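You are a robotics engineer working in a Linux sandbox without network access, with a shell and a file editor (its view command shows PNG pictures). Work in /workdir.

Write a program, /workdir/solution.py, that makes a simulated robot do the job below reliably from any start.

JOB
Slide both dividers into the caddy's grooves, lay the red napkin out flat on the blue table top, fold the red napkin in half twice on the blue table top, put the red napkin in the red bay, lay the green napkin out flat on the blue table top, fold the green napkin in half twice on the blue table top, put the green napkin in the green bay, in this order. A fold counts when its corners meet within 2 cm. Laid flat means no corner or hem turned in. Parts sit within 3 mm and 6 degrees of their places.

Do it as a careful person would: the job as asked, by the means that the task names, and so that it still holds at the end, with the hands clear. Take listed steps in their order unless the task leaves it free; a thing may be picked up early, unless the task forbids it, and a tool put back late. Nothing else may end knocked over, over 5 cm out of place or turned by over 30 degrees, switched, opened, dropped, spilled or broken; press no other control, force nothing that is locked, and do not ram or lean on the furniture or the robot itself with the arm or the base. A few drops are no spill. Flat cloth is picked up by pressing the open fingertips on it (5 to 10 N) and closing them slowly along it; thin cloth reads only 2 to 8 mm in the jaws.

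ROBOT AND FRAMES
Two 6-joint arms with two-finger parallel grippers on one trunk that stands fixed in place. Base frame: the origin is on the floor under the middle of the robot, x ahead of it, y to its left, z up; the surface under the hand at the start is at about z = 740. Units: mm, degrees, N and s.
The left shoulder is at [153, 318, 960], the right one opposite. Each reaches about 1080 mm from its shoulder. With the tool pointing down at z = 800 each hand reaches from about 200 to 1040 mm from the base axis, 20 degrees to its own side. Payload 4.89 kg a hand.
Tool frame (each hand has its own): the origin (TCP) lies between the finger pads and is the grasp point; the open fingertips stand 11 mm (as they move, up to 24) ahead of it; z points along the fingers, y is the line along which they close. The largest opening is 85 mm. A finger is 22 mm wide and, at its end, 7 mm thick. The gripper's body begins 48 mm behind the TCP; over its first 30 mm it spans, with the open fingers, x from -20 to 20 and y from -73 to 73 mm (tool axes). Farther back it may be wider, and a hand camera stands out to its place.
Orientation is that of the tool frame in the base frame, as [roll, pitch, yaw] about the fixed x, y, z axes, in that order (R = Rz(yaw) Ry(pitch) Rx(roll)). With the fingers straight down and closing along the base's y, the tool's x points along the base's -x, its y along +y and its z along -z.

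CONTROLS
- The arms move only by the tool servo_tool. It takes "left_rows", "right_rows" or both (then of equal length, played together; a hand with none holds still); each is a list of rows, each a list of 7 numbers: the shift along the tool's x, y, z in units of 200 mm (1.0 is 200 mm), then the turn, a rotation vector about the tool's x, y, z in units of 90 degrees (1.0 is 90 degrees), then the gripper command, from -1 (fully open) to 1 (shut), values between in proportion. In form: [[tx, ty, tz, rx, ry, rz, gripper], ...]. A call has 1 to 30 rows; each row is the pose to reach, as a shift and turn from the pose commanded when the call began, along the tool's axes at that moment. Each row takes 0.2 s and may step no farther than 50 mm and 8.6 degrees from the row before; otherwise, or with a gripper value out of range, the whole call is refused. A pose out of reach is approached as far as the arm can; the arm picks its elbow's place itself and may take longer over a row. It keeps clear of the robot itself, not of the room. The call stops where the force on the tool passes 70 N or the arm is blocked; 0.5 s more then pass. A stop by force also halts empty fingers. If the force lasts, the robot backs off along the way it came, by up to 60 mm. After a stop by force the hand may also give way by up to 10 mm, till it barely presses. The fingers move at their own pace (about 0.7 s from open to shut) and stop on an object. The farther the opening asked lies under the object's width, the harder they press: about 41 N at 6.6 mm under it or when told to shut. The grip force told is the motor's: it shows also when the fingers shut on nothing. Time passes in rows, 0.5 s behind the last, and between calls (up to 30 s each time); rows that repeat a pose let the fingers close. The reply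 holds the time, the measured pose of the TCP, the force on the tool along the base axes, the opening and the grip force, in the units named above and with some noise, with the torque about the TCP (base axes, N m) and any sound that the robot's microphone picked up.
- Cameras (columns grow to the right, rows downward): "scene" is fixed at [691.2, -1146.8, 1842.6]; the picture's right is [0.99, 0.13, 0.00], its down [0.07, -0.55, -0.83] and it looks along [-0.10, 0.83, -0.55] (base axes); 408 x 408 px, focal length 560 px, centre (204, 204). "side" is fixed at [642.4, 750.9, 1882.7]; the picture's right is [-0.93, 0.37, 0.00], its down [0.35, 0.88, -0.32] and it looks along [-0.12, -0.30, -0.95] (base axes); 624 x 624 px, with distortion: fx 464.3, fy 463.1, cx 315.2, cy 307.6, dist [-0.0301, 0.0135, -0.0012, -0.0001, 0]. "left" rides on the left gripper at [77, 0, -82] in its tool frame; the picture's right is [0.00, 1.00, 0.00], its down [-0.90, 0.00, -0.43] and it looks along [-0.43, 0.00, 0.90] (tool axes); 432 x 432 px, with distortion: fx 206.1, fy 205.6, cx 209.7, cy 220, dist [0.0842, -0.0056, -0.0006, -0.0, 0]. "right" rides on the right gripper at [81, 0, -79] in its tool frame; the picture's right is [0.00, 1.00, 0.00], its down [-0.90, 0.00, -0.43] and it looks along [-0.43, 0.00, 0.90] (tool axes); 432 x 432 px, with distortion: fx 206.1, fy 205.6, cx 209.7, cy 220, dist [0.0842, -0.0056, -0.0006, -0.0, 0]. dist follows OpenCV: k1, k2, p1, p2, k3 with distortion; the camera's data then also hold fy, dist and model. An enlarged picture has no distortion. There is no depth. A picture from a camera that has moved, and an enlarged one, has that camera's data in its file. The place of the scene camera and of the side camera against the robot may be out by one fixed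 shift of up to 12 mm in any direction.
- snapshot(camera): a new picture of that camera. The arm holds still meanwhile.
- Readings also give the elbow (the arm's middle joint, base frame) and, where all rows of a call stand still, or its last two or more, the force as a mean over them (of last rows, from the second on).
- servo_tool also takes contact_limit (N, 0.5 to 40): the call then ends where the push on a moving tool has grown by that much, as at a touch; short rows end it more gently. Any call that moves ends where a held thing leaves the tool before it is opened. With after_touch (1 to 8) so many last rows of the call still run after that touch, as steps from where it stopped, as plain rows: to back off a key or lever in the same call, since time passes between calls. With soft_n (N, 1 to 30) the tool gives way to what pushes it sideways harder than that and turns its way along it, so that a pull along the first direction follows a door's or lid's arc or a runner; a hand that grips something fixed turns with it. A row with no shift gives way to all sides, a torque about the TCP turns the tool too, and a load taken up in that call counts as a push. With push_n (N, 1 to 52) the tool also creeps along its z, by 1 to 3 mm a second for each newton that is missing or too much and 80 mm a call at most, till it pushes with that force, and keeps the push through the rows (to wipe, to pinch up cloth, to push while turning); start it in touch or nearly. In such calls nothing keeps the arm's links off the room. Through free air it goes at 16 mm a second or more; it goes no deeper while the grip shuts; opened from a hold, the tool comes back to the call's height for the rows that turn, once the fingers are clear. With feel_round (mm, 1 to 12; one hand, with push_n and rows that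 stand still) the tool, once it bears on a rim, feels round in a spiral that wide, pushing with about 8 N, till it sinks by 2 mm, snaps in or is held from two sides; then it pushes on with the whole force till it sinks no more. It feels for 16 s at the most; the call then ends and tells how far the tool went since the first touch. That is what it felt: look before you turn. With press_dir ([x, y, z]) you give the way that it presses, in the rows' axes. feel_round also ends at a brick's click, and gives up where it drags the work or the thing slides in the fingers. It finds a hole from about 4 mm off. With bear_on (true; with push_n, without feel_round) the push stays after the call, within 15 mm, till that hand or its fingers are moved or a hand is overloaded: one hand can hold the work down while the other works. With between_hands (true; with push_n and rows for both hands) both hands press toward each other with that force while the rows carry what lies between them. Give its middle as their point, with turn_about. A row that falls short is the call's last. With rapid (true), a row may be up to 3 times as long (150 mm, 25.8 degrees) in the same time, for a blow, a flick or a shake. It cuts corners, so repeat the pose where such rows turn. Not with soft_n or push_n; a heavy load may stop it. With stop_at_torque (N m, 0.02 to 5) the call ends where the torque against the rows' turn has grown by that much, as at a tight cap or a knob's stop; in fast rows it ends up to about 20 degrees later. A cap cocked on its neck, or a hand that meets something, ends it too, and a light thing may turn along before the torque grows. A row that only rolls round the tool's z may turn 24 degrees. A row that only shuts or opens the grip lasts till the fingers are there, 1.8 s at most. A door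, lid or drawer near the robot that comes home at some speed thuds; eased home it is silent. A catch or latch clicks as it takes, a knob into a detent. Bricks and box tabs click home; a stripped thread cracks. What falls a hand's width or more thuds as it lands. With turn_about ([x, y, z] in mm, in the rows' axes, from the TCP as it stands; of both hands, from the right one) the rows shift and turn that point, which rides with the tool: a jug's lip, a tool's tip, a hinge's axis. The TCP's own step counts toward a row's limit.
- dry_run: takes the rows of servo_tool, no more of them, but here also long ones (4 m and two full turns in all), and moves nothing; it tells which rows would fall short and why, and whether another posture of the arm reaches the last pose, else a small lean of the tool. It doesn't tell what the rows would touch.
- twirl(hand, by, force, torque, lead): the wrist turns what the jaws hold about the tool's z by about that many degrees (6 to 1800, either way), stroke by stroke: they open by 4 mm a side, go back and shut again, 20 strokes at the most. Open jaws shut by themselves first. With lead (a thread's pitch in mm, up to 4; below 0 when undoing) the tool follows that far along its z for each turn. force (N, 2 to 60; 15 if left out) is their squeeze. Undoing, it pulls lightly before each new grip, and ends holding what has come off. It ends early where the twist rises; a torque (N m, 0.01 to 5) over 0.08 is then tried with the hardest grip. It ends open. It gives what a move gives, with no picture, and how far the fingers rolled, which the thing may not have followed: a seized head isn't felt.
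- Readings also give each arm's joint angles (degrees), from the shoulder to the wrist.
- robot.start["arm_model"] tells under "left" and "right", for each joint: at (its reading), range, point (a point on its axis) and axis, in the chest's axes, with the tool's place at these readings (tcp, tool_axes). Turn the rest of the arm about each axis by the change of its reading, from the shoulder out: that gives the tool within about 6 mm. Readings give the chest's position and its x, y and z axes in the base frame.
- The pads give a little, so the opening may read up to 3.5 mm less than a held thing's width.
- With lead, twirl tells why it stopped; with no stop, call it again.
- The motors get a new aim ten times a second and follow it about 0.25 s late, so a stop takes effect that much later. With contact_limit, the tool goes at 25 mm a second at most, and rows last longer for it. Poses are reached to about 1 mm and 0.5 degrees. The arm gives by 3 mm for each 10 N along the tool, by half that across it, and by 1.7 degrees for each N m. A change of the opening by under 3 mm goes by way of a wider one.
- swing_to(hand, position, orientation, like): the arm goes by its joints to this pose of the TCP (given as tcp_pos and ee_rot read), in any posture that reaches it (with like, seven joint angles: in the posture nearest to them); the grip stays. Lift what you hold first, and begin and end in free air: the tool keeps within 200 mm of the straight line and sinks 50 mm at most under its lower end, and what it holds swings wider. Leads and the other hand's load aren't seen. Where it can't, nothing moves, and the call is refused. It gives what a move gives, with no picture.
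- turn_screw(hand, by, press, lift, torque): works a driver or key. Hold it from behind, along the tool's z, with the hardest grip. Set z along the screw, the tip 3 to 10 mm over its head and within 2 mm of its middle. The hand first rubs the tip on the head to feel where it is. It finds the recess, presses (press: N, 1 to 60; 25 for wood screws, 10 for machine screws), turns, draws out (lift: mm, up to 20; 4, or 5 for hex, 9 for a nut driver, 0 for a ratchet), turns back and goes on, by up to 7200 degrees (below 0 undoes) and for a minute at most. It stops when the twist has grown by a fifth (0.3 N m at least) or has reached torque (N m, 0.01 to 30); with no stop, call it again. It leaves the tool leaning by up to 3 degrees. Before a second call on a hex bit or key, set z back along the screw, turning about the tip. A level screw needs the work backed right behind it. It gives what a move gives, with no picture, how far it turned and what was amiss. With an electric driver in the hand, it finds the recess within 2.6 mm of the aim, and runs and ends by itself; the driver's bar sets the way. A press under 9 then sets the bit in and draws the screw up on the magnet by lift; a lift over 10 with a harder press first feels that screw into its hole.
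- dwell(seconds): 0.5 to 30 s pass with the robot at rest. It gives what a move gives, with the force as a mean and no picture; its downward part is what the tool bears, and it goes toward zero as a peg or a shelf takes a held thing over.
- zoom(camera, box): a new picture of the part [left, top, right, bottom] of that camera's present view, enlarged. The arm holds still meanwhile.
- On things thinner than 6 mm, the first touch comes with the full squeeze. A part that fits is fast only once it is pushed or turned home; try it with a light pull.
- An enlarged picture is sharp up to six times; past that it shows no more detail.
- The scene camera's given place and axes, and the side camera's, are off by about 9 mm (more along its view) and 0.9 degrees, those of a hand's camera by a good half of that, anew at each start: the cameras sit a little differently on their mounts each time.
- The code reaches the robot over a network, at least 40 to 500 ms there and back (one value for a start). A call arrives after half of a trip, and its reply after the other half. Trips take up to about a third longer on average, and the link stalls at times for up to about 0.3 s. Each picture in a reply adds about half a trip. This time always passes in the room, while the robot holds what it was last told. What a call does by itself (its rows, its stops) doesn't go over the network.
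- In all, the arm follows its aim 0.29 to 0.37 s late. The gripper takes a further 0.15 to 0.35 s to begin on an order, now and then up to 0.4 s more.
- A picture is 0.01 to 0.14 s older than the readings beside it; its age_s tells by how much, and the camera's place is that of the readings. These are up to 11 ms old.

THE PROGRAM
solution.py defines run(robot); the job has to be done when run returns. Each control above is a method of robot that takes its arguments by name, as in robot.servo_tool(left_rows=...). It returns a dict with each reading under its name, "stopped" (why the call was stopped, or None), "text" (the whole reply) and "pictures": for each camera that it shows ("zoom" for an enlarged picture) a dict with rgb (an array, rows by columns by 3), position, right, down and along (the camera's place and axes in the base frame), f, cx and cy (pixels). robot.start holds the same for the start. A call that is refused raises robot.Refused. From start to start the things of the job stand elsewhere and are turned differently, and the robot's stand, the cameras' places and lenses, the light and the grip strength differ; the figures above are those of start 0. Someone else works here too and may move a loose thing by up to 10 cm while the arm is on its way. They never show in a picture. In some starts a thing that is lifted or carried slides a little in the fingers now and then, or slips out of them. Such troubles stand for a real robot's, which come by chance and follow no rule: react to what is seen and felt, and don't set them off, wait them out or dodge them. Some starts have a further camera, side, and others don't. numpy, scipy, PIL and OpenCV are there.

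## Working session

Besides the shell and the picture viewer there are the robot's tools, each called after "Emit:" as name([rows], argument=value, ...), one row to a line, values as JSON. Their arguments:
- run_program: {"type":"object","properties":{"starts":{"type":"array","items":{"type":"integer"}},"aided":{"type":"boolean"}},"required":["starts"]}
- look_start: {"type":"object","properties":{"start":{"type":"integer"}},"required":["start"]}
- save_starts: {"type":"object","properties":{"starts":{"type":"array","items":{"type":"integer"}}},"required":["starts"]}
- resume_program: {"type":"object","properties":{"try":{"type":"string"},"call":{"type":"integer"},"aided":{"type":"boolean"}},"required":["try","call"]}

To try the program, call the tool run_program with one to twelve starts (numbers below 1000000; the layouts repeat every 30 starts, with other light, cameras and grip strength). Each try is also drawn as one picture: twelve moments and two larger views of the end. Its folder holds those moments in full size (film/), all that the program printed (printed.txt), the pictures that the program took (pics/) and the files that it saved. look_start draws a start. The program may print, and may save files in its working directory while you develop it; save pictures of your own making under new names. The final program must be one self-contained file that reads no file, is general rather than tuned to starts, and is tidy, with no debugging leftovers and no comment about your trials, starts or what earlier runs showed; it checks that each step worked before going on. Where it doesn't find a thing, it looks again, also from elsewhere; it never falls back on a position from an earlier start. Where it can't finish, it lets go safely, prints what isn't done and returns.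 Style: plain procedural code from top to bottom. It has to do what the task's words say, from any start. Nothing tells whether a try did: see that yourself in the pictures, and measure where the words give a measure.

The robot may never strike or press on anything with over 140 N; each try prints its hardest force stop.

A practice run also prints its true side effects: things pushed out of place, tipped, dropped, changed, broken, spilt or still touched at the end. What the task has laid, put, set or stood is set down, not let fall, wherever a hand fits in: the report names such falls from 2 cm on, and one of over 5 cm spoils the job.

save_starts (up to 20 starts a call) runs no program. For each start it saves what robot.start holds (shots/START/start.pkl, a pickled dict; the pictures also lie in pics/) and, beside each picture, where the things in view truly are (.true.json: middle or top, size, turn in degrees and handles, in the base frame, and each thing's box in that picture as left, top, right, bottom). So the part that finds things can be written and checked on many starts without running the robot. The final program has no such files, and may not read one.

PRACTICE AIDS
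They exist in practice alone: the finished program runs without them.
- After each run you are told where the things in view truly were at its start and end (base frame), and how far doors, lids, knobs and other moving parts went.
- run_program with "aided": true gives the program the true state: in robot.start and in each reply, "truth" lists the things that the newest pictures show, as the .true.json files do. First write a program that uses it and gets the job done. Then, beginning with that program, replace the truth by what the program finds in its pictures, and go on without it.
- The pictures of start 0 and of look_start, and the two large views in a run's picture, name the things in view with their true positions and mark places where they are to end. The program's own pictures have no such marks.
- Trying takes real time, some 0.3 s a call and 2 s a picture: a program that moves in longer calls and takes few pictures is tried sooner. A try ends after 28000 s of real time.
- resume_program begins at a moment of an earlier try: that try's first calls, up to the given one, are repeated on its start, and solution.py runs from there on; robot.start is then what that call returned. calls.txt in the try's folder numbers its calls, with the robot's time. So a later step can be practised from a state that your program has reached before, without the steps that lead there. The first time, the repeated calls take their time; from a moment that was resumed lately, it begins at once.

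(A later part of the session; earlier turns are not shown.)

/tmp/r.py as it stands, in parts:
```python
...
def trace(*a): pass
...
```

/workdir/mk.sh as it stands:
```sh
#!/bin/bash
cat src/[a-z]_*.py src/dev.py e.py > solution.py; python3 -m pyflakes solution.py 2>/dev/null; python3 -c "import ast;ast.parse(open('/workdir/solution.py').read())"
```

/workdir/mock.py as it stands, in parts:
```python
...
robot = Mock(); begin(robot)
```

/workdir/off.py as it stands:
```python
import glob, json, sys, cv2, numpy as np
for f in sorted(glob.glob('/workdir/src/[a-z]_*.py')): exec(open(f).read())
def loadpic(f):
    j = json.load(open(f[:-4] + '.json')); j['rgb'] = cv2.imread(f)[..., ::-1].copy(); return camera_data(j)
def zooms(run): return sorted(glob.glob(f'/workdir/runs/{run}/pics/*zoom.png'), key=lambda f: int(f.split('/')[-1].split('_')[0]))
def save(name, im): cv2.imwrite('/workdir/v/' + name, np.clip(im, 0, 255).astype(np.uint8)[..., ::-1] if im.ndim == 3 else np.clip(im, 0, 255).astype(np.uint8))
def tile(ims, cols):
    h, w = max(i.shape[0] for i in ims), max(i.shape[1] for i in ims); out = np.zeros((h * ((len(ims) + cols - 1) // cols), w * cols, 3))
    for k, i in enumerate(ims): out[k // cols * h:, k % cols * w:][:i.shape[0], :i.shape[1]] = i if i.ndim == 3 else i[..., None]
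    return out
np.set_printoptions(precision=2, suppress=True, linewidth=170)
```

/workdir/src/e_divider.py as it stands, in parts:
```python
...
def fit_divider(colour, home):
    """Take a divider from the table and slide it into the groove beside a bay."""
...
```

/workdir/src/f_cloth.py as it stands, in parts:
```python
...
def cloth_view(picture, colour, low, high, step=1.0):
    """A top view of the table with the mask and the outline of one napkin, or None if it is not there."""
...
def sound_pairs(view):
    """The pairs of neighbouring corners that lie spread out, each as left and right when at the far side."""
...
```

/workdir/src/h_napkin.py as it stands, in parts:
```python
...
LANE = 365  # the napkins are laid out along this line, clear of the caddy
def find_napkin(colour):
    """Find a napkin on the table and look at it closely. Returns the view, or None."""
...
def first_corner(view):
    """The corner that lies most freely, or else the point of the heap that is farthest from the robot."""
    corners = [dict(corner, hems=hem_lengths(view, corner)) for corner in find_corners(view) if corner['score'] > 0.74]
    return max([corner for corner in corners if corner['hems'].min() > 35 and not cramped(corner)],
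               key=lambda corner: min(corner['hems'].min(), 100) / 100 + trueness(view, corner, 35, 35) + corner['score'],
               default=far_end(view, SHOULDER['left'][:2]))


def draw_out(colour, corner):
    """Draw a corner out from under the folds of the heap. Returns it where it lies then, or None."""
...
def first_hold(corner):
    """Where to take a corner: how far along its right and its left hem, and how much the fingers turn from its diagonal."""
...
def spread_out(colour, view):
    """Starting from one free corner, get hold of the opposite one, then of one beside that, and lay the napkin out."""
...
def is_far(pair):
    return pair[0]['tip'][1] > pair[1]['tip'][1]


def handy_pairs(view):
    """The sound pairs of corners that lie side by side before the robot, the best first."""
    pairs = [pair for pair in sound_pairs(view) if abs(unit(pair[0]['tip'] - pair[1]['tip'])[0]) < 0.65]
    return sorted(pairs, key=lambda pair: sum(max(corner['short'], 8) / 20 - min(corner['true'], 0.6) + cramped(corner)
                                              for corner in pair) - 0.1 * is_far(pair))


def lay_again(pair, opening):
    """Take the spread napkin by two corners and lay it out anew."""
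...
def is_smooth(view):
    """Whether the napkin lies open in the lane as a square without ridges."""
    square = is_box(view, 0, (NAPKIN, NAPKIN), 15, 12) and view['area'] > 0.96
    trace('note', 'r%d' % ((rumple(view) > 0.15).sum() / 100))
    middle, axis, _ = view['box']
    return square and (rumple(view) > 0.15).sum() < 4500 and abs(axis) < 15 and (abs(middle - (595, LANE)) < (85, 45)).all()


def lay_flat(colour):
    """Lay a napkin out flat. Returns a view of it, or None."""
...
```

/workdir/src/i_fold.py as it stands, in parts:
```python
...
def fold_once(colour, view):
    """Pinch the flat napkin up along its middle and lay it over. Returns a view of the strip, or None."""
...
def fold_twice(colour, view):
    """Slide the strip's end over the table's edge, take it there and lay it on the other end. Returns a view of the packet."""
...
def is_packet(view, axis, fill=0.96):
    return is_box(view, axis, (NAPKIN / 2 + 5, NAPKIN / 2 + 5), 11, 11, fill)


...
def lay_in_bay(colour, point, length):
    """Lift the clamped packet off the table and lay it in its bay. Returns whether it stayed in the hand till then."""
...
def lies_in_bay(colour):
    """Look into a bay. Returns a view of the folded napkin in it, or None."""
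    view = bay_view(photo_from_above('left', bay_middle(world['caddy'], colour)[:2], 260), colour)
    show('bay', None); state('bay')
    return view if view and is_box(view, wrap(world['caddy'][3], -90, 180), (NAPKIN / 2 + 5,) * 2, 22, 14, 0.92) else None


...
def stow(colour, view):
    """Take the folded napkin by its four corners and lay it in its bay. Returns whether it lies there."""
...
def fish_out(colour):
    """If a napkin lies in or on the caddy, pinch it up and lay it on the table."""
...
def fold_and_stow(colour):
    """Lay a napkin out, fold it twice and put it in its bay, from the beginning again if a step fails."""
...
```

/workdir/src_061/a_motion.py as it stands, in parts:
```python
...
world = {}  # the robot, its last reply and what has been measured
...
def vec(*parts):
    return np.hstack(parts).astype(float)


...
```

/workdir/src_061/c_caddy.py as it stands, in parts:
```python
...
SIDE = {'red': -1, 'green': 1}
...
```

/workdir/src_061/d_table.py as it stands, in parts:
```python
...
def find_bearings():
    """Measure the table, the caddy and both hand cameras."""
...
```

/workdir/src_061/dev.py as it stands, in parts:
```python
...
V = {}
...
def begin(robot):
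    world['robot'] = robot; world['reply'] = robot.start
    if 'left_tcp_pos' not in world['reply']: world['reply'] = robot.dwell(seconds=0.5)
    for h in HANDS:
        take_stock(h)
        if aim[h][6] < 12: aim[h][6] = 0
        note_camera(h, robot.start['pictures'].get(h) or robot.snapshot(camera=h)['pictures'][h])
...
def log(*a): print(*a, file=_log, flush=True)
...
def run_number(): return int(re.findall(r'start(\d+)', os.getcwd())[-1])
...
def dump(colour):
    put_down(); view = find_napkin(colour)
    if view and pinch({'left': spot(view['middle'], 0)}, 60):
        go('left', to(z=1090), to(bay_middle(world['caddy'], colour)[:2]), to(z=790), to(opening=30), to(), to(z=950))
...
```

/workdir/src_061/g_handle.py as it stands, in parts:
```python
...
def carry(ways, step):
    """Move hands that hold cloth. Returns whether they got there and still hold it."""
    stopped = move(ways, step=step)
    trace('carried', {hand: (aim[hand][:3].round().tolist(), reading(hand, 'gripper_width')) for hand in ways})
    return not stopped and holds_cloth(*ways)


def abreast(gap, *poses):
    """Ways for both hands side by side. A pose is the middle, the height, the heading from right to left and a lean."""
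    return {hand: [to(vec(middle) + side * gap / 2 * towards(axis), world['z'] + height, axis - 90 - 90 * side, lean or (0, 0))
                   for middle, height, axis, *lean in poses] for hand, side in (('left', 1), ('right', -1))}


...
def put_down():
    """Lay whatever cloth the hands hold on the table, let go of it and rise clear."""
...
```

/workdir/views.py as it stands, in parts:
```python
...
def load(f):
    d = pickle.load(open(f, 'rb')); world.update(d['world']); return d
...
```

```bash
cd /workdir; sed -i 's/(NAPKIN \/ 2 + 5,) \* 2, 22, 14, 0.92)/(NAPKIN \/ 2 + 5,) * 2, 22, 14, 0.97)/' src/i_fold.py; grep -n "0.97" src/i_fold.py; cat views.py; diff src_061/i_fold.py src/i_fold.py | head -150; nproc
```

```text
162:    return view if view and is_box(view, wrap(world['caddy'][3], -90, 180), (NAPKIN / 2 + 5,) * 2, 22, 14, 0.97) else None
"""views.py run tag [cols] [half]: top views of the saved VIEW moments with truth corners (cyan) and found ones (yellow)."""
exec(open('/workdir/off.py').read()); import pickle, re
def load(f):
    d = pickle.load(open(f, 'rb')); world.update(d['world']); return d
def files(run, tag): return sorted(glob.glob(f'/workdir/runs/{run}_start*/*_{tag}.pkl'), key=lambda f: (int(re.findall(r'start(\d+)', f)[0]), f))
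def draw(f, half=210, px=400):
    d = load(f); c = np.array(d['truth'][0], float) if d['truth'] else np.zeros((0, 3))
    mid = (d['box'][0] + d['box'][1]) / 2 if d['box'] else c[:, :2].mean(0); step = 2 * half / px
    v = cloth_view(d['picture'], d['colour'], mid - half, mid + half)
    if v and 'bay' not in f: mid = (v['outline'].min(0) + v['outline'].max(0)) / 2
    if 'bay' in f: mid = bay_middle(world['caddy'], d['colour'])[:2]
    im = np.ascontiguousarray(np.clip(top_view(d['picture'], mid - half, mid + half, 747 if 'bay' in f else 741, step)['rgb'], 0, 255).astype(np.uint8)[:px, :px])
    P = lambda p: tuple(int(k) for k in ((p[:2] - mid + half) / step)[::-1])
    for i, p in enumerate(c): cv2.circle(im, P(p), 3, (0, 255, 255), 1); cv2.putText(im, str(i), P(p + (-4, 4, 0)), 0, 0.45, (0, 0, 200), 1)
    for k in (find_corners(v) if v and 'bay' not in f else []): cv2.line(im, P(k['tip']), P(k['tip'] - 12 * towards(k['inward'])), (255, 255, 0), 1); cv2.putText(im, '%d' % (k['score'] * 100), P(k['tip'] - 22 * towards(k['inward']) + (4, -8)), 0, 0.4, (255, 255, 0), 1)
    cv2.putText(im, re.findall(r'start(\d+)', f)[0] + ' ' + f.split('/')[-1][:-4] + (' %.2f' % v['area'] if v else ''), (3, 13), 0, 0.45, (255, 255, 255), 1)
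    return im
if __name__ == '__main__':
    a = sys.argv; save('a.png', tile([draw(f, int(a[4]) if len(a) > 4 else 210, int(a[5]) if len(a) > 5 else 400) for t in a[2].split(',') for f in files(a[1], t)], int(a[3]) if len(a) > 3 else 4))
12c12
<     if not pinch({'left': spot(left, axis - 180), 'right': spot(right, axis)}, 36):
---
>     if not pinch({'left': spot(left, axis - 180), 'right': spot(right, axis)}, 36, 1):
18,19c18,19
<     if not carry(abreast(gap, ((edge - 20, LANE), 30, 90, -25, 0), ((edge + 15, LANE), 18, 90, -25, 0),
<                          ((edge + 185, LANE), 12, 90, -25, 0), ((edge + 205, LANE), 9, 90, -25, 0)), 18):
---
>     way = [((edge + ahead, LANE), height, 90, -25, 0) for ahead, height in ((-20, 30), (15, 18), (185, 12), (265, 12), (285, 9))]
>     if not carry(abreast(gap, *way), 18):
23c23
<     view = look('left', colour, (480, LANE), 380)
---
>     view = look('left', colour, (edge + 230, LANE), 380)
25c25
<     return view if view and is_box(view, 90, (NAPKIN, NAPKIN / 2), 25, 25) else None
---
>     return view if view and is_box(view, 90, (NAPKIN + 6, NAPKIN / 2 + 5), 9, 14) else None
35,69c35,38
< def turn_over(colour, view):
<     """Slide the strip's end over the table's edge, take it there and lay it on the other end. Returns a view of the packet."""
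<     z, edge, inset = world['z'], world['table'][0][0], V.get('inset2', 58)
<     middle, axis, sizes = view['box']
<     goal = vec(edge - 7 - V.get('bite2', 20) + NAPKIN / 2 + 3, BENCH + inset - NAPKIN / 4)
<     way = [spot(place, -90) for place in ((480, 430), goal + (10, -170), goal + (10, 0), goal)]
<     if not shove(spot(middle, axis - 90), way, 84):
<         return None
<     view = look('left', colour, goal + (20, 0), 360)
<     show('along', view); state('along')
<     middle, axis, sizes = fit_box(view, 0)
<     along, across = towards(axis), towards(axis + 90)
<     ahead, aside = (view['outline'] - middle) @ along, (view['outline'] - middle) @ across
<     corner = middle + np.median(ahead[(ahead > 0) & (abs(aside - 50) < 15)]) * along + np.median(aside[(aside > 0) & (abs(ahead - 110) < 20)]) * across - 3 * (along + across)
<     reach = (corner[0] - edge + 7) / along[0]
<     point = middle + np.median(aside[(aside > 0) & (abs(ahead + 110) < 20)]) * across - 3 * across + ((corner - middle) @ along - reach) * along - inset * across
<     trace('turn', corner, point, axis, sizes)
<     if not clamp(point):
<         return None
<     end, lean = corner - (NAPKIN - reach + V.get('short2', 7)) * along - inset * across, V.get('lean2', 35)
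<     way = [to(point + part * (end - point), z + rise, 90 + 2 * axis * part, (slant, 0))
<            for part, rise, slant in ((0.06, 45, 55), (0.2, 90, 35), (0.45, 122, 5), (0.72, 105, -20), (0.92, 58, -lean), (1, V.get('drop', 22), -lean))]
<     for k, waypoint in enumerate(way):
<         if not carry({'left': [waypoint]}, 15):
<             return None
<     release('left')
<     view = look('left', colour, corner - 75 * (along + across), 260)
<     show('packet', view); state('packet')
<     return dict(view, corner=corner) if view and is_box(view, 0, (NAPKIN / 2, NAPKIN / 2), 50, 50) else None
< 
< 
< def clamp(point):
<     """With the hand lying low beside the table, bring one finger up under the packet's corner and shut the other on it."""
<     z, lean = world['z'], V.get('clamp lean', 60)
<     along, across = vec(towards(lean - 90)), vec(towards(lean))
---
> def clamp(point, least):
>     """With the hand lying low beside the table, bring one finger up under the cloth's end and shut the other on it."""
>     z, lean = world['z'], 60
>     along, across = towards(lean - 90), towards(lean)
75,79c44,48
<     if go('left', to(z=z + 170, opening=80), to(point - (50, 0), z + 150, 90, (0, 0)), to(z=z + 80, lean=(lean, 0)),
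<           lower_tip_at(-70, -45, 80), lower_tip_at(-10, -45, 80)):
<         return False
<     settle('left', within=1.0)
<     stopped = go('left', lower_tip_at(0, -38, 80), lower_tip_at(0, 1, 50), to(), step=6)
---
>     stopped = go('left', to(z=z + 170, opening=80), to(point - (50, 0), z + 150, 90, (0, 0)), to(z=z + 80, lean=(lean, 0)),
>                  lower_tip_at(-70, -45, 80), lower_tip_at(-10, -45, 80))
>     if not stopped:
>         settle('left', within=1.0)
>         stopped = go('left', lower_tip_at(0, -38, 80), lower_tip_at(0, 1, 50), step=6, contact_limit=12)
81c50,51
<     tighten(['left'], stopped or go('left', *[lower_tip_at(0, 1, opening) for opening in range(42, -1, -7)], to(), to(), to()))
---
>     if not stopped:
>         tighten(['left'], go('left', to(), *[lower_tip_at(0, 1, opening) for opening in range(42, -1, -7)], to(), to(), to()))
84c54,86
<     return holds_cloth('left', least=1.5)
---
>     if not stopped and least < reading('left', 'gripper_width') < 14:
>         return True
>     go('left', to(opening=max(aim['left'][6], 40)), to(), to(), to(by=(-60, 0, 0)), step=8)
>     go('left', to(z=z + 170, lean=(0, 0)))
>     return False
> 
> 
> def align_strip(colour, goal):
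>     """Shove the strip till it lies straight at the goal, one end over the table's edge. Returns a view of it, or None."""
>     for attempt in range(5):
>         view = look('left', colour, goal + (20, 0), 360)
>         show('along', view); state('along')
>         if not view or not is_box(view, 0, (NAPKIN - 30, NAPKIN / 2 + 8), (60, 20), (60, 20), 0.85):
>             break
>         middle, axis, sizes = view['box']
>         middle, bent = middle + (sizes[0] - NAPKIN - 6) / 2 * towards(axis), (rumple(view) > 0.15).sum()
>         trace('note', 'a%d r%d' % (axis, bent / 100), (middle - goal).round())
>         if bent > 9000 and attempt < 2:
>             end = middle + 105 * towards(axis)
>             shove(spot(end, axis), [spot(vec(min(end[0] + 35, goal[0] + 135), end[1]), axis / 2)], 84)
>         elif abs(axis) > 5 or (abs(middle - goal) > (8, 18)).any():
>             shove(spot(middle - 40 * towards(axis), axis - 90), [spot(goal - (40, 0), -90)], 84)
>         else:
>             return view
>     return None
> 
> 
> def hem_offset(view, ahead):
>     """How far the strip's left hem lies from its middle line, at a place this far along it."""
>     middle, axis, _ = view['box']
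>     offsets = view['outline'] - middle
>     near = abs(offsets @ towards(axis) - ahead) < 20
>     return np.percentile(offsets[near] @ towards(axis + 90), 75) - 3
87,99c89,144
< def stow(colour, view):
<     """Take the folded napkin by its four corners and lay it in its bay."""
<     z, inward, bite = world['z'], towards(0), V.get('bite', 30)
<     point, length = vec(world['table'][0][0] - 7, BENCH), NAPKIN / 2 * np.sqrt(2) - bite
<     middle, axis, sizes = view['box']
<     start, corner = view['corner'] - 85 * towards(axis + 45), point - bite * inward
<     way = [spot(start - (50, 0), axis + 45), spot(corner + (150, -20), 180), spot(corner + (125, 0), 180), spot(corner + (85, 0), 180)]
<     if not shove(spot(start, axis + 45), way, 64):
<         return False
<     state('shoved'); show('edge', look('left', colour, point + 60 * inward, 260))
<     if not clamp(point):
<         return False
<     arc = [to(point + length * (1 - np.cos(np.radians(pitch))) * inward, z + length * np.sin(np.radians(pitch)), lean=(90 - pitch) * inward)
---
> def fold_twice(colour, view):
>     """Slide the strip's end over the table's edge, take it there and lay it on the other end. Returns a view of the packet."""
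>     z, edge, inset = world['z'], world['table'][0][0], 58
>     middle, axis, _ = view['box']
>     goal = vec(edge + 127, BENCH + inset - NAPKIN / 4)
>     way = (548, LANE + 20), (500, 490), goal + (18, -100), goal + (10, 0), goal
>     shove(spot(middle, axis - 90), [spot(place, -90) for place in way], 84)
>     for _ in range(3):
>         view = align_strip(colour, goal)
>         if not view:
>             return None
>         middle, axis, sizes = view['box']
>         along, across = towards(axis), towards(axis + 90)
>         corner = middle + (sizes[0] / 2 - 3) * along + hem_offset(view, 105) * across
>         point = middle + (hem_offset(view, -105) - inset) * across
>         point += (edge - 7 - point[0]) / along[0] * along
>         trace('turn', corner, point, axis, sizes)
>         if not clamp(point, 1.3):
>             continue
>         end = corner - (NAPKIN + 7 - (corner - point) @ along) * along - inset * across
>         way = [to(point + part * (end - point), z + rise, 90 + 2 * axis * part, (lean, 0))
>                for part, rise, lean in ((0.06, 45, 55), (0.2, 90, 35), (0.45, 122, 5), (0.72, 105, -20), (0.92, 58, -35), (1, 22, -35))]
>         if all(carry({'left': [waypoint]}, 15) for waypoint in way):
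2
```

```bash
cd /workdir; python3 brief.py 061 | cut -c1-420
```

```text
#84r 01_heap@150:.33 r217 hems[78. 59.] t0.57/0.34 g62/22/0 p1.9 02_kite:.24 L334 [ 87. 148.] p1.3 03_tria:.55 p1.7 04_laid:1.03 r0 c1 c7 07_side:.26 h7.0 S c4 c1 c1 11_flat:1.04 r0 p1.8/2.0 12_stri@347:.53 <1,12> STOP:slip 13_alon:.48 s2.3 14_pack:.27 <<3>> 15_edge:.25 s3.8 16_bay:None <<5>> 
#84g 17_heap@472:.26 r159 hems[98. 81.] t0.18/0.30 18_draw:.32 g16/52/45 p1.6 19_kite:.23 L360 [ 48. 141.] p1.7 20_tria:.55 p2.1 21_laid:.86 r274 T169 STOP:slip 22_turn:.71 T122 STOP:slip 23_turn:.59 PUT 
     24_heap@653:.6 r402 hems[135.  75.] t0.47/0.73 g58/18/-45 p2.1 25_kite:.33 L338 [128.  96.] p2.0 26_tria:.63 p0.6 p2.1 27_laid:1.01 r2 c3 c1 c8 31_side:.26 h3.8 I cNone c13 34_side:.22 h4.5 I c6 36_flat:.85 r353 T173 37_turn:.69 T131 STOP:slip 38_turn:.62 PUT 
     39_heap@907:.62 r339 hems[75. 96.] t0.67/0.66 g16/52/45 p1.8 40_kite:.23 L334 [42. 42.] p2.0 41_tria:.43 PUT 
     42_heap@982:.45 r293 hems[0. 0.] t0.33/0.37 g40/40/0 STOP:force p0.0 STOP:force PUT
#85r 01_heap@140:.33 r215 hems[78. 59.] t0.59/0.34 g62/22/0 p2.0 02_kite:.32 L346 [132. 107.] p1.6 03_tria:.58 p1.8 04_laid:1.03 r2 c2 c17 07_side:.27 h1.2 I c8 09_side:.28 h4.0 U1.7^8 c5 c2 c0 13_flat:1.04 r1 p1.9/1.9 14_stri@348:.54 <2,9> STOP:slip 15_alon:.5 STOP:reach leftthe arm would meet the rob PUT p2.5 
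#85g 16_heap@415:.26 r161 hems[100.  81.] t0.19/0.32 17_draw:.32 g16/52/45 p1.7 STOP:slip PUT 
     18_heap@469:.26 r141 hems[57. 60.] t0.32/0.29 19_draw:.24 g40/40/0 p3.8 20_kite:.27 L314 [102.  72.] p1.7 21_tria:.65 PUT 
     22_heap@592:.41 r279 hems[36. 42.] t0.36/0.67 g40/40/0 p0.8 p2.0 23_kite:.2 L326 [64. 85.] p1.5 24_tria:.67 p1.5 
     25_heap@693:.69 r311 T152 STOP:slip 26_turn:.65 T11 p1.6/1.4 27_laid:1.04 r0 c2 c3 c2 c7 32_flat:1.04 r0 p2.1/2.0 33_stri@816:.53 <5,8> STOP:slip 34_alon:.48 s2.4 35_pack:.27 <<15>> 36_edge:.25 s4.1 37_bay:None <<19>>
#86r 01_heap@183:.33 r217 hems[76. 59.] t0.57/0.32 g62/22/0 p2.2 02_kite:.32 L348 [120.  75.] p1.8 03_tria:.55 p1.9 04_laid:1.02 r27 c1 c23 07_side:.25 h1.8 I c10 09_side:.26 h6.0 S c18 11_side:.32 h1.8 U1.6^8 c4 c11 14_side:.26 h6.2 S c13 16_side:.27 h4.0 I c1 c1 19_flat:1.03 r0 p2.0/1.9 20_stri@522:.53 <1,6> STOP:slip 21_alon:.48 s2.1 22_pack:.27 <<11>> 23_edge:.25 s3.2 24_bay:None <<17>> 
#86g 25_heap@668:.26 r159 hems[100.  83.] t0.20/0.30 26_draw:.32 g16/52/45 p3.2 27_kite:.25 L318 [0. 0.] g40/40/0 p1.3 28_kite:.26 L320 [58. 45.] p3.7 29_tria:.52 p3.1 
     30_heap@880:.46 r320 hems[285.  37.] t0.17/0.69 g58/18/-45 p2.7 31_kite:.33 L368 [63. 39.] p2.1 32_tria:.4 p2.9 33_laid:.78 r314 T-86 STOP:slip 34_turn:.68 PUT 
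     35_heap@1052:.68 r406 hems[59. 39.] t0.41/0.46 g62/22/0 p1.8 36_kite:.2 L317 [0. 0.] p4.0 37_tria:.38 p2.0 
     38_heap@1174:.62 r405 hems[0. 0.] t0.44/0.29 g40/40/0 p1.7 39_kite:.21 L363 [48. 28.] p3.3 40_tria:.45
#87r 01_heap@186:.33 r215 hems[78. 59.] t0.57/0.34 g62/22/0 p2.0 02_kite:.28 L344 [ 93. 117.] p1.7 03_tria:.57 p2.4 04_laid:1.02 r9 c0 c1 c2 c1 09_flat:1.02 r9 p1.7/2.3 10_stri@395:.53 <4,8> STOP:slip 11_alon:.44 STOP:force s36.5 STOP:force PUT STOP:force STOP:force STOP:force p5.0 
#87g 12_heap@518:.26 r159 hems[99. 81.] t0.18/0.29 13_draw:.32 g16/52/45 p1.6 14_kite:.25 L336 [45. 83.] p2.2 15_tria:.43 p1.9 16_laid:.88 r144 T169 STOP:slip 17_turn:.68 T32 18_turn:.65 T7 p1.8/1.3 19_laid:1.0 r32 c2 c3 c1 c4 24_flat:1.0 r32 p2.0/2.1 25_stri@845:.52 <5,5> STOP:slip 26_alon:.46 s2.2 27_pack:.27 <<13>> 28_edge:.25 s3.8 29_bay:None <<17>>
#88r 01_heap@159:.33 r218 hems[78. 59.] t0.58/0.33 g62/22/0 p1.9 02_kite:.29 L345 [ 93. 144.] p1.8 03_tria:.6 p1.4 04_laid:1.02 r24 c2 c3 c4 c4 09_flat:1.02 r24 p1.9/2.1 10_stri@337:.53 <2,3> STOP:slip 11_alon:.47 s2.3 12_pack:.27 <<6>> 13_edge:.25 s3.8 14_bay:None <<11>> 
#88g 15_heap@472:.26 r159 hems[98. 81.] t0.18/0.34 16_draw:.32 g16/52/45 p1.6 17_kite:.22 L334 [0. 0.] p2.8 18_tria:.41 p2.4 19_laid:.94 r138 T174 STOP:slip 20_turn:.73 PUT 21_laid:.73 r319 hems[211. 105.] t0.75/0.77 g58/18/-45 STOP:force 22_kite:.23 L291 [110.  48.] g58/18/-45 p2.0 23_kite:.14 L283 [0. 0.] g40/40/0 p0.0 p2.0 24_kite:.27 L330 [134.  78.] p1.9 25_tria:.51 p2.1 26_laid:1.02 r3 c5 c4 c3 c4 31_flat:1.02 
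#89r 01_heap@356:.33 r210 hems[75. 58.] t0.56/0.33 g62/22/0 p1.8 02_kite:.3 L347 [120. 161.] p1.5 03_tria:.63 p1.5 04_laid:1.01 r21 c1 c2 c4 c4 09_flat:1.01 r22 p1.9/7.6 10_stri@542:.58 <22,39> STOP:slip 11_alon:.49 s2.3 12_pack:.27 <<54>> 13_edge:.25 s2.8 14_bay:None <<253>> 
#89g 15_heap@673:.26 r159 hems[98. 81.] t0.21/0.30 16_draw:.32 g16/52/45 p2.1 17_kite:.2 L309 [0. 0.] g40/40/0 p1.5 p5.4 18_kite:.19 L268 [0. 0.] g40/40/0 p1.5 19_kite:.15 L275 [0. 0.] p3.5 20_tria:.43 PUT 
     21_heap@915:.45 r275 hems[137. 135.] t0.71/0.72 g16/52/45 p1.4 22_kite:.36 L350 [0. 0.] p1.3 23_tria:.49 p0.1 p2.5 24_laid:1.0 r40 c2 c1 c13 28_side:.25 h2.2 I c8 30_side:.25 h1.8 U1.1^8 c5 c9 33_side:.23 h10.0 S c5 35_flat:1.0 r36 p2.1/2.2 36_stri@1169:.55 <3,6> STOP:slip 37_alon:.45 s2.3 38_pack:.26 <<9>> 39_edge:.25
#90r 01_heap@228:.33 r219 hems[76. 59.] t0.58/0.32 g62/22/0 p1.9 02_kite:.29 L343 [ 90. 126.] p2.1 03_tria:.58 p2.0 04_laid:1.04 r2 c1 c2 c2 c3 09_flat:1.04 r2 p2.0/2.2 10_stri@409:.53 <6,6> STOP:slip 11_alon:.48 s2.3 12_pack:.28 <<6>> STOP:slip 13_edge:.25 s3.5 14_bay:None <<9>> 
#90g 15_heap@545:.26 r161 hems[100.  80.] t0.19/0.32 16_draw:.31 g16/52/45 p3.5 17_kite:.28 L330 [45. 36.] p3.0 18_tria:.5 p1.9 19_laid:.91 r164 T164 STOP:slip 20_turn:.68 PUT 
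     21_heap@715:.68 r421 hems[185.  64.] t0.52/0.62 g58/18/-45 p1.9 22_kite:.26 L305 [0. 0.] g40/40/0 p1.4 23_kite:.22 L303 [30. 33.] g40/40/0 p3.8 24_kite:.27 L307 [0. 0.] p4.7 25_tria:.36 PUT 
     26_heap@904:.41 r276 hems[45. 45.] t0.54/0.41 g40/40/0 p1.8 27_kite:.29 L330 [0. 0.] p3.1 28_tria:.37 PUT 
     29_heap@981:.39 r254 hems[0. 0.] t0.16/0.01 g40/40/0 p1.5 30_kite:.2 L293 [0. 0.] g40/40/0 STOP:force p1.3 31_kite:.19 L305 [0. 0.] STOP:slip g40/40/0 p1.4 32_kite:.21 L299 [104.  37.] p1.9 33_tria:.41 p2.3 34_laid:.77 r408 T161 STOP:slip 35_turn:.7 PUT
#91r 01_heap@141:.33 r211 hems[75. 59.] t0.53/0.32 g62/22/0 p2.1 02_kite:.29 L345 [ 91. 152.] p1.5 03_tria:.56 p1.5 04_laid:.98 r105 T178 STOP:slip 05_turn:.72 T115 06_turn:.67 T119 07_turn:.66 PUT 
     08_heap@314:.66 r344 hems[135.  72.] t0.21/0.69 g58/18/-45 p2.1 09_kite:.3 L332 [102.  81.] p2.0 10_tria:.6 p0.1 p1.6 11_laid:1.01 r41 c4 c1 c4 c7 16_side:.24 h5.5 S c8 18_side:.29 h5.0 S c10 20_side:.36 h5.2 S c8 22_flat:.99 r4 p1.7/2.0 23_stri@554:.53 <2,6> STOP:slip 24_alon:.46 STOP:force STOP:force s7.7 25_pack:.27 <<8>> 26_edge:.25 s3.6 27_bay:None <<12>> 
#91g 28_heap@676:.26 r159 hems[98. 81.] t0.16/0.30 29_draw:.32 g16/52/45 p1.7 30_kite:.26 L366 [ 75. 150.] p0.0 p1.8 31_tria:.37 p2.2 32_laid:.86 r274 T-81 33_turn:.71 PUT 34_laid:.71 r417 hems[ 90. 201.] t0.60/0.42 g16/52/45 p2.2 35_kite:.36 L328 [0. 0.] p1.7 36_tria:.53 PUT 
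     37_heap@904:.53 r360 hems[0. 0.] t0.60/0.08 g40/40/0 p1.1 38_kite:.29 L297 [0. 0.] g40/40/0 p1.7 39_kite:.31 L329 [0. 0.] p2.0 40_tria:.5 PUT 
     41_heap@1021:.5 r326 hems[0. 0.] t0.61/0.53 g40/40/0 STOP:force 42_kite:.33 L305 [0. 0.] g40/40/0 p2.0 43_kite:.39 L331 [0. 0.] p2.2 44_tria:.48 PUT 
     45_heap@1138:.51 r340 hems[0. 0.] t0.07/0.08 g40/40/0 p7.0 46_kite:.25 L305 [66. 58.] g62/22/0 p2.0 47_kite:.39 L329 [0. 0.] p1.9
#92r 01_heap@189:.33 r217 hems[78. 59.] t0.53/0.31 g62/22/0 p2.0 02_kite:.31 L344 [140.  90.] p0.0 p2.1 03_tria:.58 p1.9 04_laid:.97 r78 T-178 STOP:slip 05_turn:.62 PUT 
     06_heap@341:.62 r373 hems[0. 0.] t0.54/0.53 g40/40/0 p0.0 p5.7 07_kite:.25 L349 [0. 0.] p2.4 08_tria:.42 p3.1 
     09_heap@462:.5 r325 hems[0. 0.] t0.60/0.39 g40/40/0 p1.3 10_kite:.27 L331 [45. 81.] p2.2 11_tria:.28 PUT 
     12_heap@540:.29 r120 hems[18. 36.] t0.22/0.66 g40/40/0 STOP:force p2.2 13_kite:.06 L232 [0. 0.] g40/40/0 p6.7 14_kite:.18 L265 [0. 0.] STOP:slip g40/40/0 p9.8 15_kite:.2 L278 [0. 0.] p5.5 16_tria:.38 p1.4 
     17_heap@752:.54 r250 hems[0. 0.] t0.54/0.20 g40/40/0 p7.4 18_kite:.1 L229 [0. 0.] g40/40/0 p5.2 19_kite:.12 L229 [0. 0.] g40/40/0 p5.2 20_kite:.3 L300 [0. 0.] p2.1 21_tria:.57 p2.0 PUT p2.2 
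#92g 22_heap@1021:.26 r157 hems[0. 0.] t0.58/0.38 g40/40/0 p6.5 23_kite:.32 L344 [ 60. 135.] p2.0 24_tria:.71 p1.6 25_laid:1.0 r17 c10 27_side:.26 h2.5 I c7 c1 c21 31_side:.27 h3.8 I c21 33_side:.27 h3.8 U2.4^8 c26 35_side:.31 h4.5 U2.1^4 c22 c3
#93r 01_heap@235:.33 r210 hems[75. 57.] t0.55/0.33 g62/22/0 p2.2 02_kite:.18 L323 [0. 0.] p9.5 03_tria:.45 p2.1 
     04_heap@333:.44 r268 hems[54. 39.] t0.26/0.40 g62/22/0 p2.2 05_kite:.15 L272 [0. 0.] g40/40/0 p3.4 06_kite:.27 L279 [0. 0.] g40/40/0 p2.4 07_kite:.21 L311 [0. 0.] p2.3 08_tria:.36 PUT 
     09_heap@501:.39 r266 hems[87. 88.] t0.50/0.60 g62/22/0 p0.0 p0.7 PUT 
     10_heap@548:.39 r264 hems[103.  84.] t0.42/0.66 g58/18/-45 STOP:force p2.0 11_kite:.24 L340 [84. 81.] p0.4 p1.9 12_tria:.41 PUT 
     13_heap@628:.43 r293 hems[0. 0.] t0.24/0.20 g40/40/0 p1.5 14_kite:.2 L288 [43. 67.] g40/40/0 p7.2 15_kite:.21 L292 [0. 0.] g40/40/0 p0.1 p1.3 16_kite:.21 L286 [0. 0.] p1.9 17_tria:.41 p1.8 18_laid:1.01 r1 c0 c0 c12 22_side:.23 h3.0 I c22 24_side:.35 h16.2 S c2 c0 27_flat:.87 r2 T178 STOP:slip 28_turn:.74 T-140 29_turn:.74 T-136 STOP:slip 30_turn:.71 T-9 STOP:slip 31_turn:.71 PUT PUT p3.8 
#93g 32_heap@1020:.26 r157 hems[98. 81.] t0.18/0.31 33_draw:.31 g16/52/45 p1.7 34_kite:.21 L332 [33. 66.] p1.3 35_tria:.51 p2.3 36_laid:.97 r65 T175 37_turn:.7 PUT 38_laid:.7 r382 hems[ 43. 276.] t0.69/0.52 g16/52/45 p0.1 STOP:force p2.0 39_kite:.19 L322 [0. 0.] p2.4
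#94r 01_heap@238:.33 r211 hems[75. 60.] t0.55/0.29 g62/22/0 p2.0 02_kite:.3 L341 [ 90. 119.] p1.9 03_tria:.57 p1.9 04_laid:1.03 r0 c1 c22 07_side:.23 h1.2 I c6 cNone c2 11_flat:.88 r295 T171 STOP:slip 12_turn:.67 T-130 STOP:slip 13_turn:.6 PUT 
     14_heap@431:.63 r402 hems[ 57. 103.] t0.70/0.39 g16/52/45 p2.1 15_kite:.21 L311 [60. 77.] g62/22/0 p2.4 16_kite:.16 L294 [ 30. 132.] g16/52/45 p5.2 17_kite:.33 L374 [0. 0.] p5.1 18_tria:.48 p3.0 
     19_heap@640:.5 r325 hems[57. 99.] t0.66/0.70 g16/52/45 p5.8 20_kite:.39 L347 [120.  40.] p2.5 21_tria:.52 p1.3 22_laid:.93 r3 T-14 p5.8/1.8 23_laid:.89 r56 T-168 STOP:slip 24_turn:.69 T-117 STOP:slip 25_turn:.71 T-12 p2.2/1.8 PUT p2.1 
#94g 26_heap@890:.26 r158 hems[97. 81.] t0.16/0.30 27_draw:.32 g16/52/45 p3.8 28_kite:.29 L359 [37. 76.] p1.6 29_tria:.43 p2.0 30_laid:.88 r132 T170 31_turn:.79 T14 STOP:slip 32_turn:.79 T7 p1.8/1.5 33_laid:1.01 r15 c7 c0 c1 c8 38_side:.24 h3.0 I c1 40_flat:1.01 r13 p2.1/1.9 41_stri@1186:.52 <7,9> STOP:slip 42_alon:.47 s2.6 43_pack:.26 <<6>>
#95r 01_heap@158:.34 r221 hems[76. 60.] t0.58/0.33 g62/22/0 p1.9 02_kite:.3 L345 [ 81. 138.] p0.8 p2.6 03_tria:.48 p2.0 04_laid:1.03 r11 c3 c1 c5 c5 09_flat:1.03 r12 p2.3/1.9 10_stri@349:.53 <3,9> STOP:slip 11_alon:.48 s2.3 12_pack:.28 <<9>> 13_edge:.26 s4.1 14_bay:None <<20>> 
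#95g 15_heap@482:.27 r162 hems[100.  80.] t0.19/0.32 16_draw:.32 g16/52/45 p4.0 17_kite:.26 L337 [57. 58.] p4.1 18_tria:.41 PUT 
     19_heap@595:.42 r270 hems[30. 45.] t0.03/0.42 g40/40/0 STOP:force STOP:force PUT 
     20_heap@640:.44 r300 hems[40. 57.] t0.09/0.66 g40/40/0 p0.0 p0.0 PUT 
     21_heap@727:.45 r307 hems[43. 57.] t0.19/0.69 g40/40/0 p0.0 p0.0 PUT 
     22_heap@816:.46 r314 hems[43. 63.] t0.27/0.65 g40/40/0 STOP:force p12.7 p1.5 23_kite:.2 L318 [0. 0.] p3.9 24_tria:.37 p2.5 
     25_heap@940:.52 r107 hems[0. 0.] t0.61/0.59 g40/40/0 STOP:force p14.5 p4.8 26_kite:.24 L305 [0. 0.] g40/40/0 p5.3 27_kite:.27 L289 [0. 0.] g40/40/0 p1.1 p1.9 28_kite:.21 L330 [63. 51.] p1.1 29_tria:.46 p1.6
```

```bash
cd /workdir; cat > e.py <<'EOF'
def run(robot):
    begin(robot); n = run_number(); V['cap'] = 760
    log('WALL', time.time())
    if n >= 1000: return
    ok = find_bearings(); trace('bearings', ok, world['caddy'], world['table'].tolist())
    try:
        home = []
        for c in SIDE:
            ok = fit_divider(c, home); trace('fitted', c, ok); home += [c] * ok
        V['colour'] = 'red'; dump('red')
        V['colour'] = 'green'; V['spins'] = ((45, 180, -90), (180, -90, 45), (-90, 45, 180))[n % 3]
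        log('VARIANT', V)
        trace('note', 'DONE' if fold_and_stow('green') else 'FAILED')
        V['colour'] = 'red'; V['cap'] += 100
        fish_out('red')
    except Timeout: print('cap')
EOF
./mk.sh
cat > /tmp/t.py <<'EOF'
exec(open('/workdir/mock.py').read())
print(find_bearings(), world['caddy'], world['table'], robot.t)
robot.bars=[]; robot.held=2
for colour,poly in (('red',(490,680,-11,130,170)),('green',(740,660,8,130,170))):
    V['colour']=colour; robot.polys=[poly+(colour,)]
    V['spins']=(45,180,-90)
    view=find_napkin(colour); c=first_corner(view); print(c, first_hold(c)); print(draw_out(colour,c))
    _look=look
    def look(hand,colour,centre,size,yaw=0):
        if size!=320: robot.polys=[(500,330,0,130,130,colour)] if hand=='right' else [(405,345,45,250,250,colour)]
        return _look(hand,colour,centre,size,yaw)
    print('spread', spread_out(colour,view), robot.t); look=_look
    for a in (3,30,-40):
        robot.polys=[(572,367,a,300,300,colour)]; view=find_napkin(colour); print(is_smooth(view), len(sound_pairs(view)))
        for pair in handy_pairs(view): print(is_far(pair), lay_again(pair,42), robot.t)
    robot.polys=[(572,367,3,300,300,colour)]; view=lay_flat(colour); print(bool(view))
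    robot.polys=[(548,367,-2,153,303,colour)]; view=fold_once(colour,view); print(bool(view),robot.t)
    robot.polys=[(446,718,1,303,153,colour)]; print(bool(fold_twice(colour,view)), robot.t)
    robot.polys=[(525,718,1,153,153,colour)]; view=look('left',colour,(525,718),260); print(is_packet(view,0))
    robot.polys=[(398,735,45,153,153,colour)]; robot.held=3.5; print(stow(colour,view), robot.t); robot.held=2
    put_down(); fish_out(colour); print(robot.t)
    print(lay_in_bay(colour, vec(312,735), 182))
EOF
time python3 /tmp/t.py 2>&1 | tail -70
cat > /tmp/g.py <<'EOF'
import sys; sys.argv=['x']; __name__='m'; exec(open('/workdir/views.py').read())
d=load(glob.glob('/workdir/runs/061_start84/17_heap.pkl')[0]); v=cloth_view(d['picture'],'green',*d['box'])
o=v['outline']
for y in range(540,860,20):
    s=o[abs(o[:,1]-y)<3]
    if len(s): print(y, s[:,0].min().round(), s[:,0].max().round())
EOF
python3 /tmp/g.py
```

```text
True [589.   45.2 746.    0.1] [[331. -88.]
 [880. 848.]] 55.900000000000006
{'tip': array([409.5, 608.9]), 'inward': 33.962222105596894, 'score': 0.9182304997146288, 'hems': array([130.4, 170.4])} (16, 52, 45)
None
spread True 209.50000000000006
True 4
True True 250.90000000000006
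False True 277.50000000000006
False 4
True True 321.3
False True 348.29999999999995
False 4
True True 390.89999999999986
False True 428.29999999999984
True
REACH right 483 [626. 228. 771.] [ 36.  85.   0.   2.  67.  75. -57.] 10.1
REACH right 489 [664. 228. 830.] [ 34.  81.   0.   2.  66.  75. -57.] 35.8
REACH right 493 [662. 228. 846.] [ 35.  79.   0.   2.  69.  79. -56.] 21.0
True 502.79999999999967
False 588.4
True
False 654.1999999999998
662.8999999999997
REACH left 663 [319. 735. 849.] [-105.    8.    0.  151.  136.   35. -207.] 0.0
REACH left 670 [373. 735. 904.] [ -84.   -4.    0.  142.  143.   54. -172.] 0.0
True
{'tip': array([687.2, 566.8]), 'inward': 52.790496615194975, 'score': 0.9400358699477736, 'hems': array([130.3, 170.5])} (16, 52, 45)
None
spread True 846.2999999999992
True 4
True True 887.6999999999991
False True 914.299999999999
False 4
True True 958.0999999999988
False True 985.0999999999987
False 4
True True 1027.6999999999985
False True 1064.8999999999985
True
REACH right 1119 [626. 229. 771.] [ 36.  85.   0.   2.  67.  75. -57.] 10.3
REACH right 1126 [664. 229. 830.] [ 34.  81.   0.   2.  66.  75. -57.] 36.0
REACH right 1130 [662. 229. 846.] [ 35.  79.   0.   2.  69.  79. -56.] 21.3
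True 1139.3999999999992
False 1225.0000000000002
True
False 1292.4000000000003
1301.1000000000006
REACH left 1301 [319. 735. 849.] [-105.    8.    0.  151.  136.   35. -207.] 0.0
REACH left 1308 [373. 735. 904.] [ -84.   -4.    0.  142.  143.   54. -172.] 0.0
True
560 692.0 694.0
580 687.0 786.0
600 686.0 792.0
620 684.0 792.0
640 680.0 784.0
660 657.0 777.0
680 645.0 775.0
700 625.0 771.0
720 616.0 767.0
740 614.0 745.0
760 641.0 712.0
780 662.0 696.0
800 691.0 697.0
real	0m39.671s
user	0m41.494s
sys	0m0.396s
```

```bash
cd /workdir; python3 - <<'EOF'
p='src/i_fold.py'; s=open(p).read()
old=s[s.index("    way = [((edge + ahead, LANE), height, 90, -25, 0)"):s.index("    if not carry(abreast(gap, *way), 18):")]
new="""    way = [((edge + ahead, LANE), height, 90, lean, 0)
           for ahead, height, lean in ((-20, 30, -25), (15, 18, -25), (185, 12, -25), (265, 12, -14), (285, 9, -12))]
"""
s=s.replace(old,new); open(p,'w').write(s)
EOF
./mk.sh; cat > /tmp/t2.py <<'EOF'
exec(open('/workdir/mock.py').read())
print(find_bearings(), world['caddy'], world['table'], robot.t)
robot.bars=[]; robot.held=2; colour=V['colour']='red'
robot.polys=[(572,367,3,300,300,colour)]; view=lay_flat(colour); print(bool(view))
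robot.polys=[(548,367,-2,153,303,colour)]; view=fold_once(colour,view); print(bool(view),robot.t)
_look=look
def look(hand,colour,centre,size,yaw=0):
    robot.polys=[(458,718,1,303,153,colour)] if size==360 else [(530,718,1,153,153,colour)]
    return _look(hand,colour,centre,size,yaw)
view=fold_twice(colour,view); print(bool(view), robot.t)
def look(hand,colour,centre,size,yaw=0):
    robot.polys=[(400,735,45,153,153,colour)]
    return _look(hand,colour,centre,size,yaw)
robot.held=3.5; print(stow(colour,view), robot.t)
EOF
python3 /tmp/t2.py 2>&1 | tail
```

```text
True [589.   45.2 746.    0.1] [[331. -88.]
 [880. 848.]] 55.900000000000006
True
True 122.40000000000003
True 174.00000000000006
False 235.9000000000001
```

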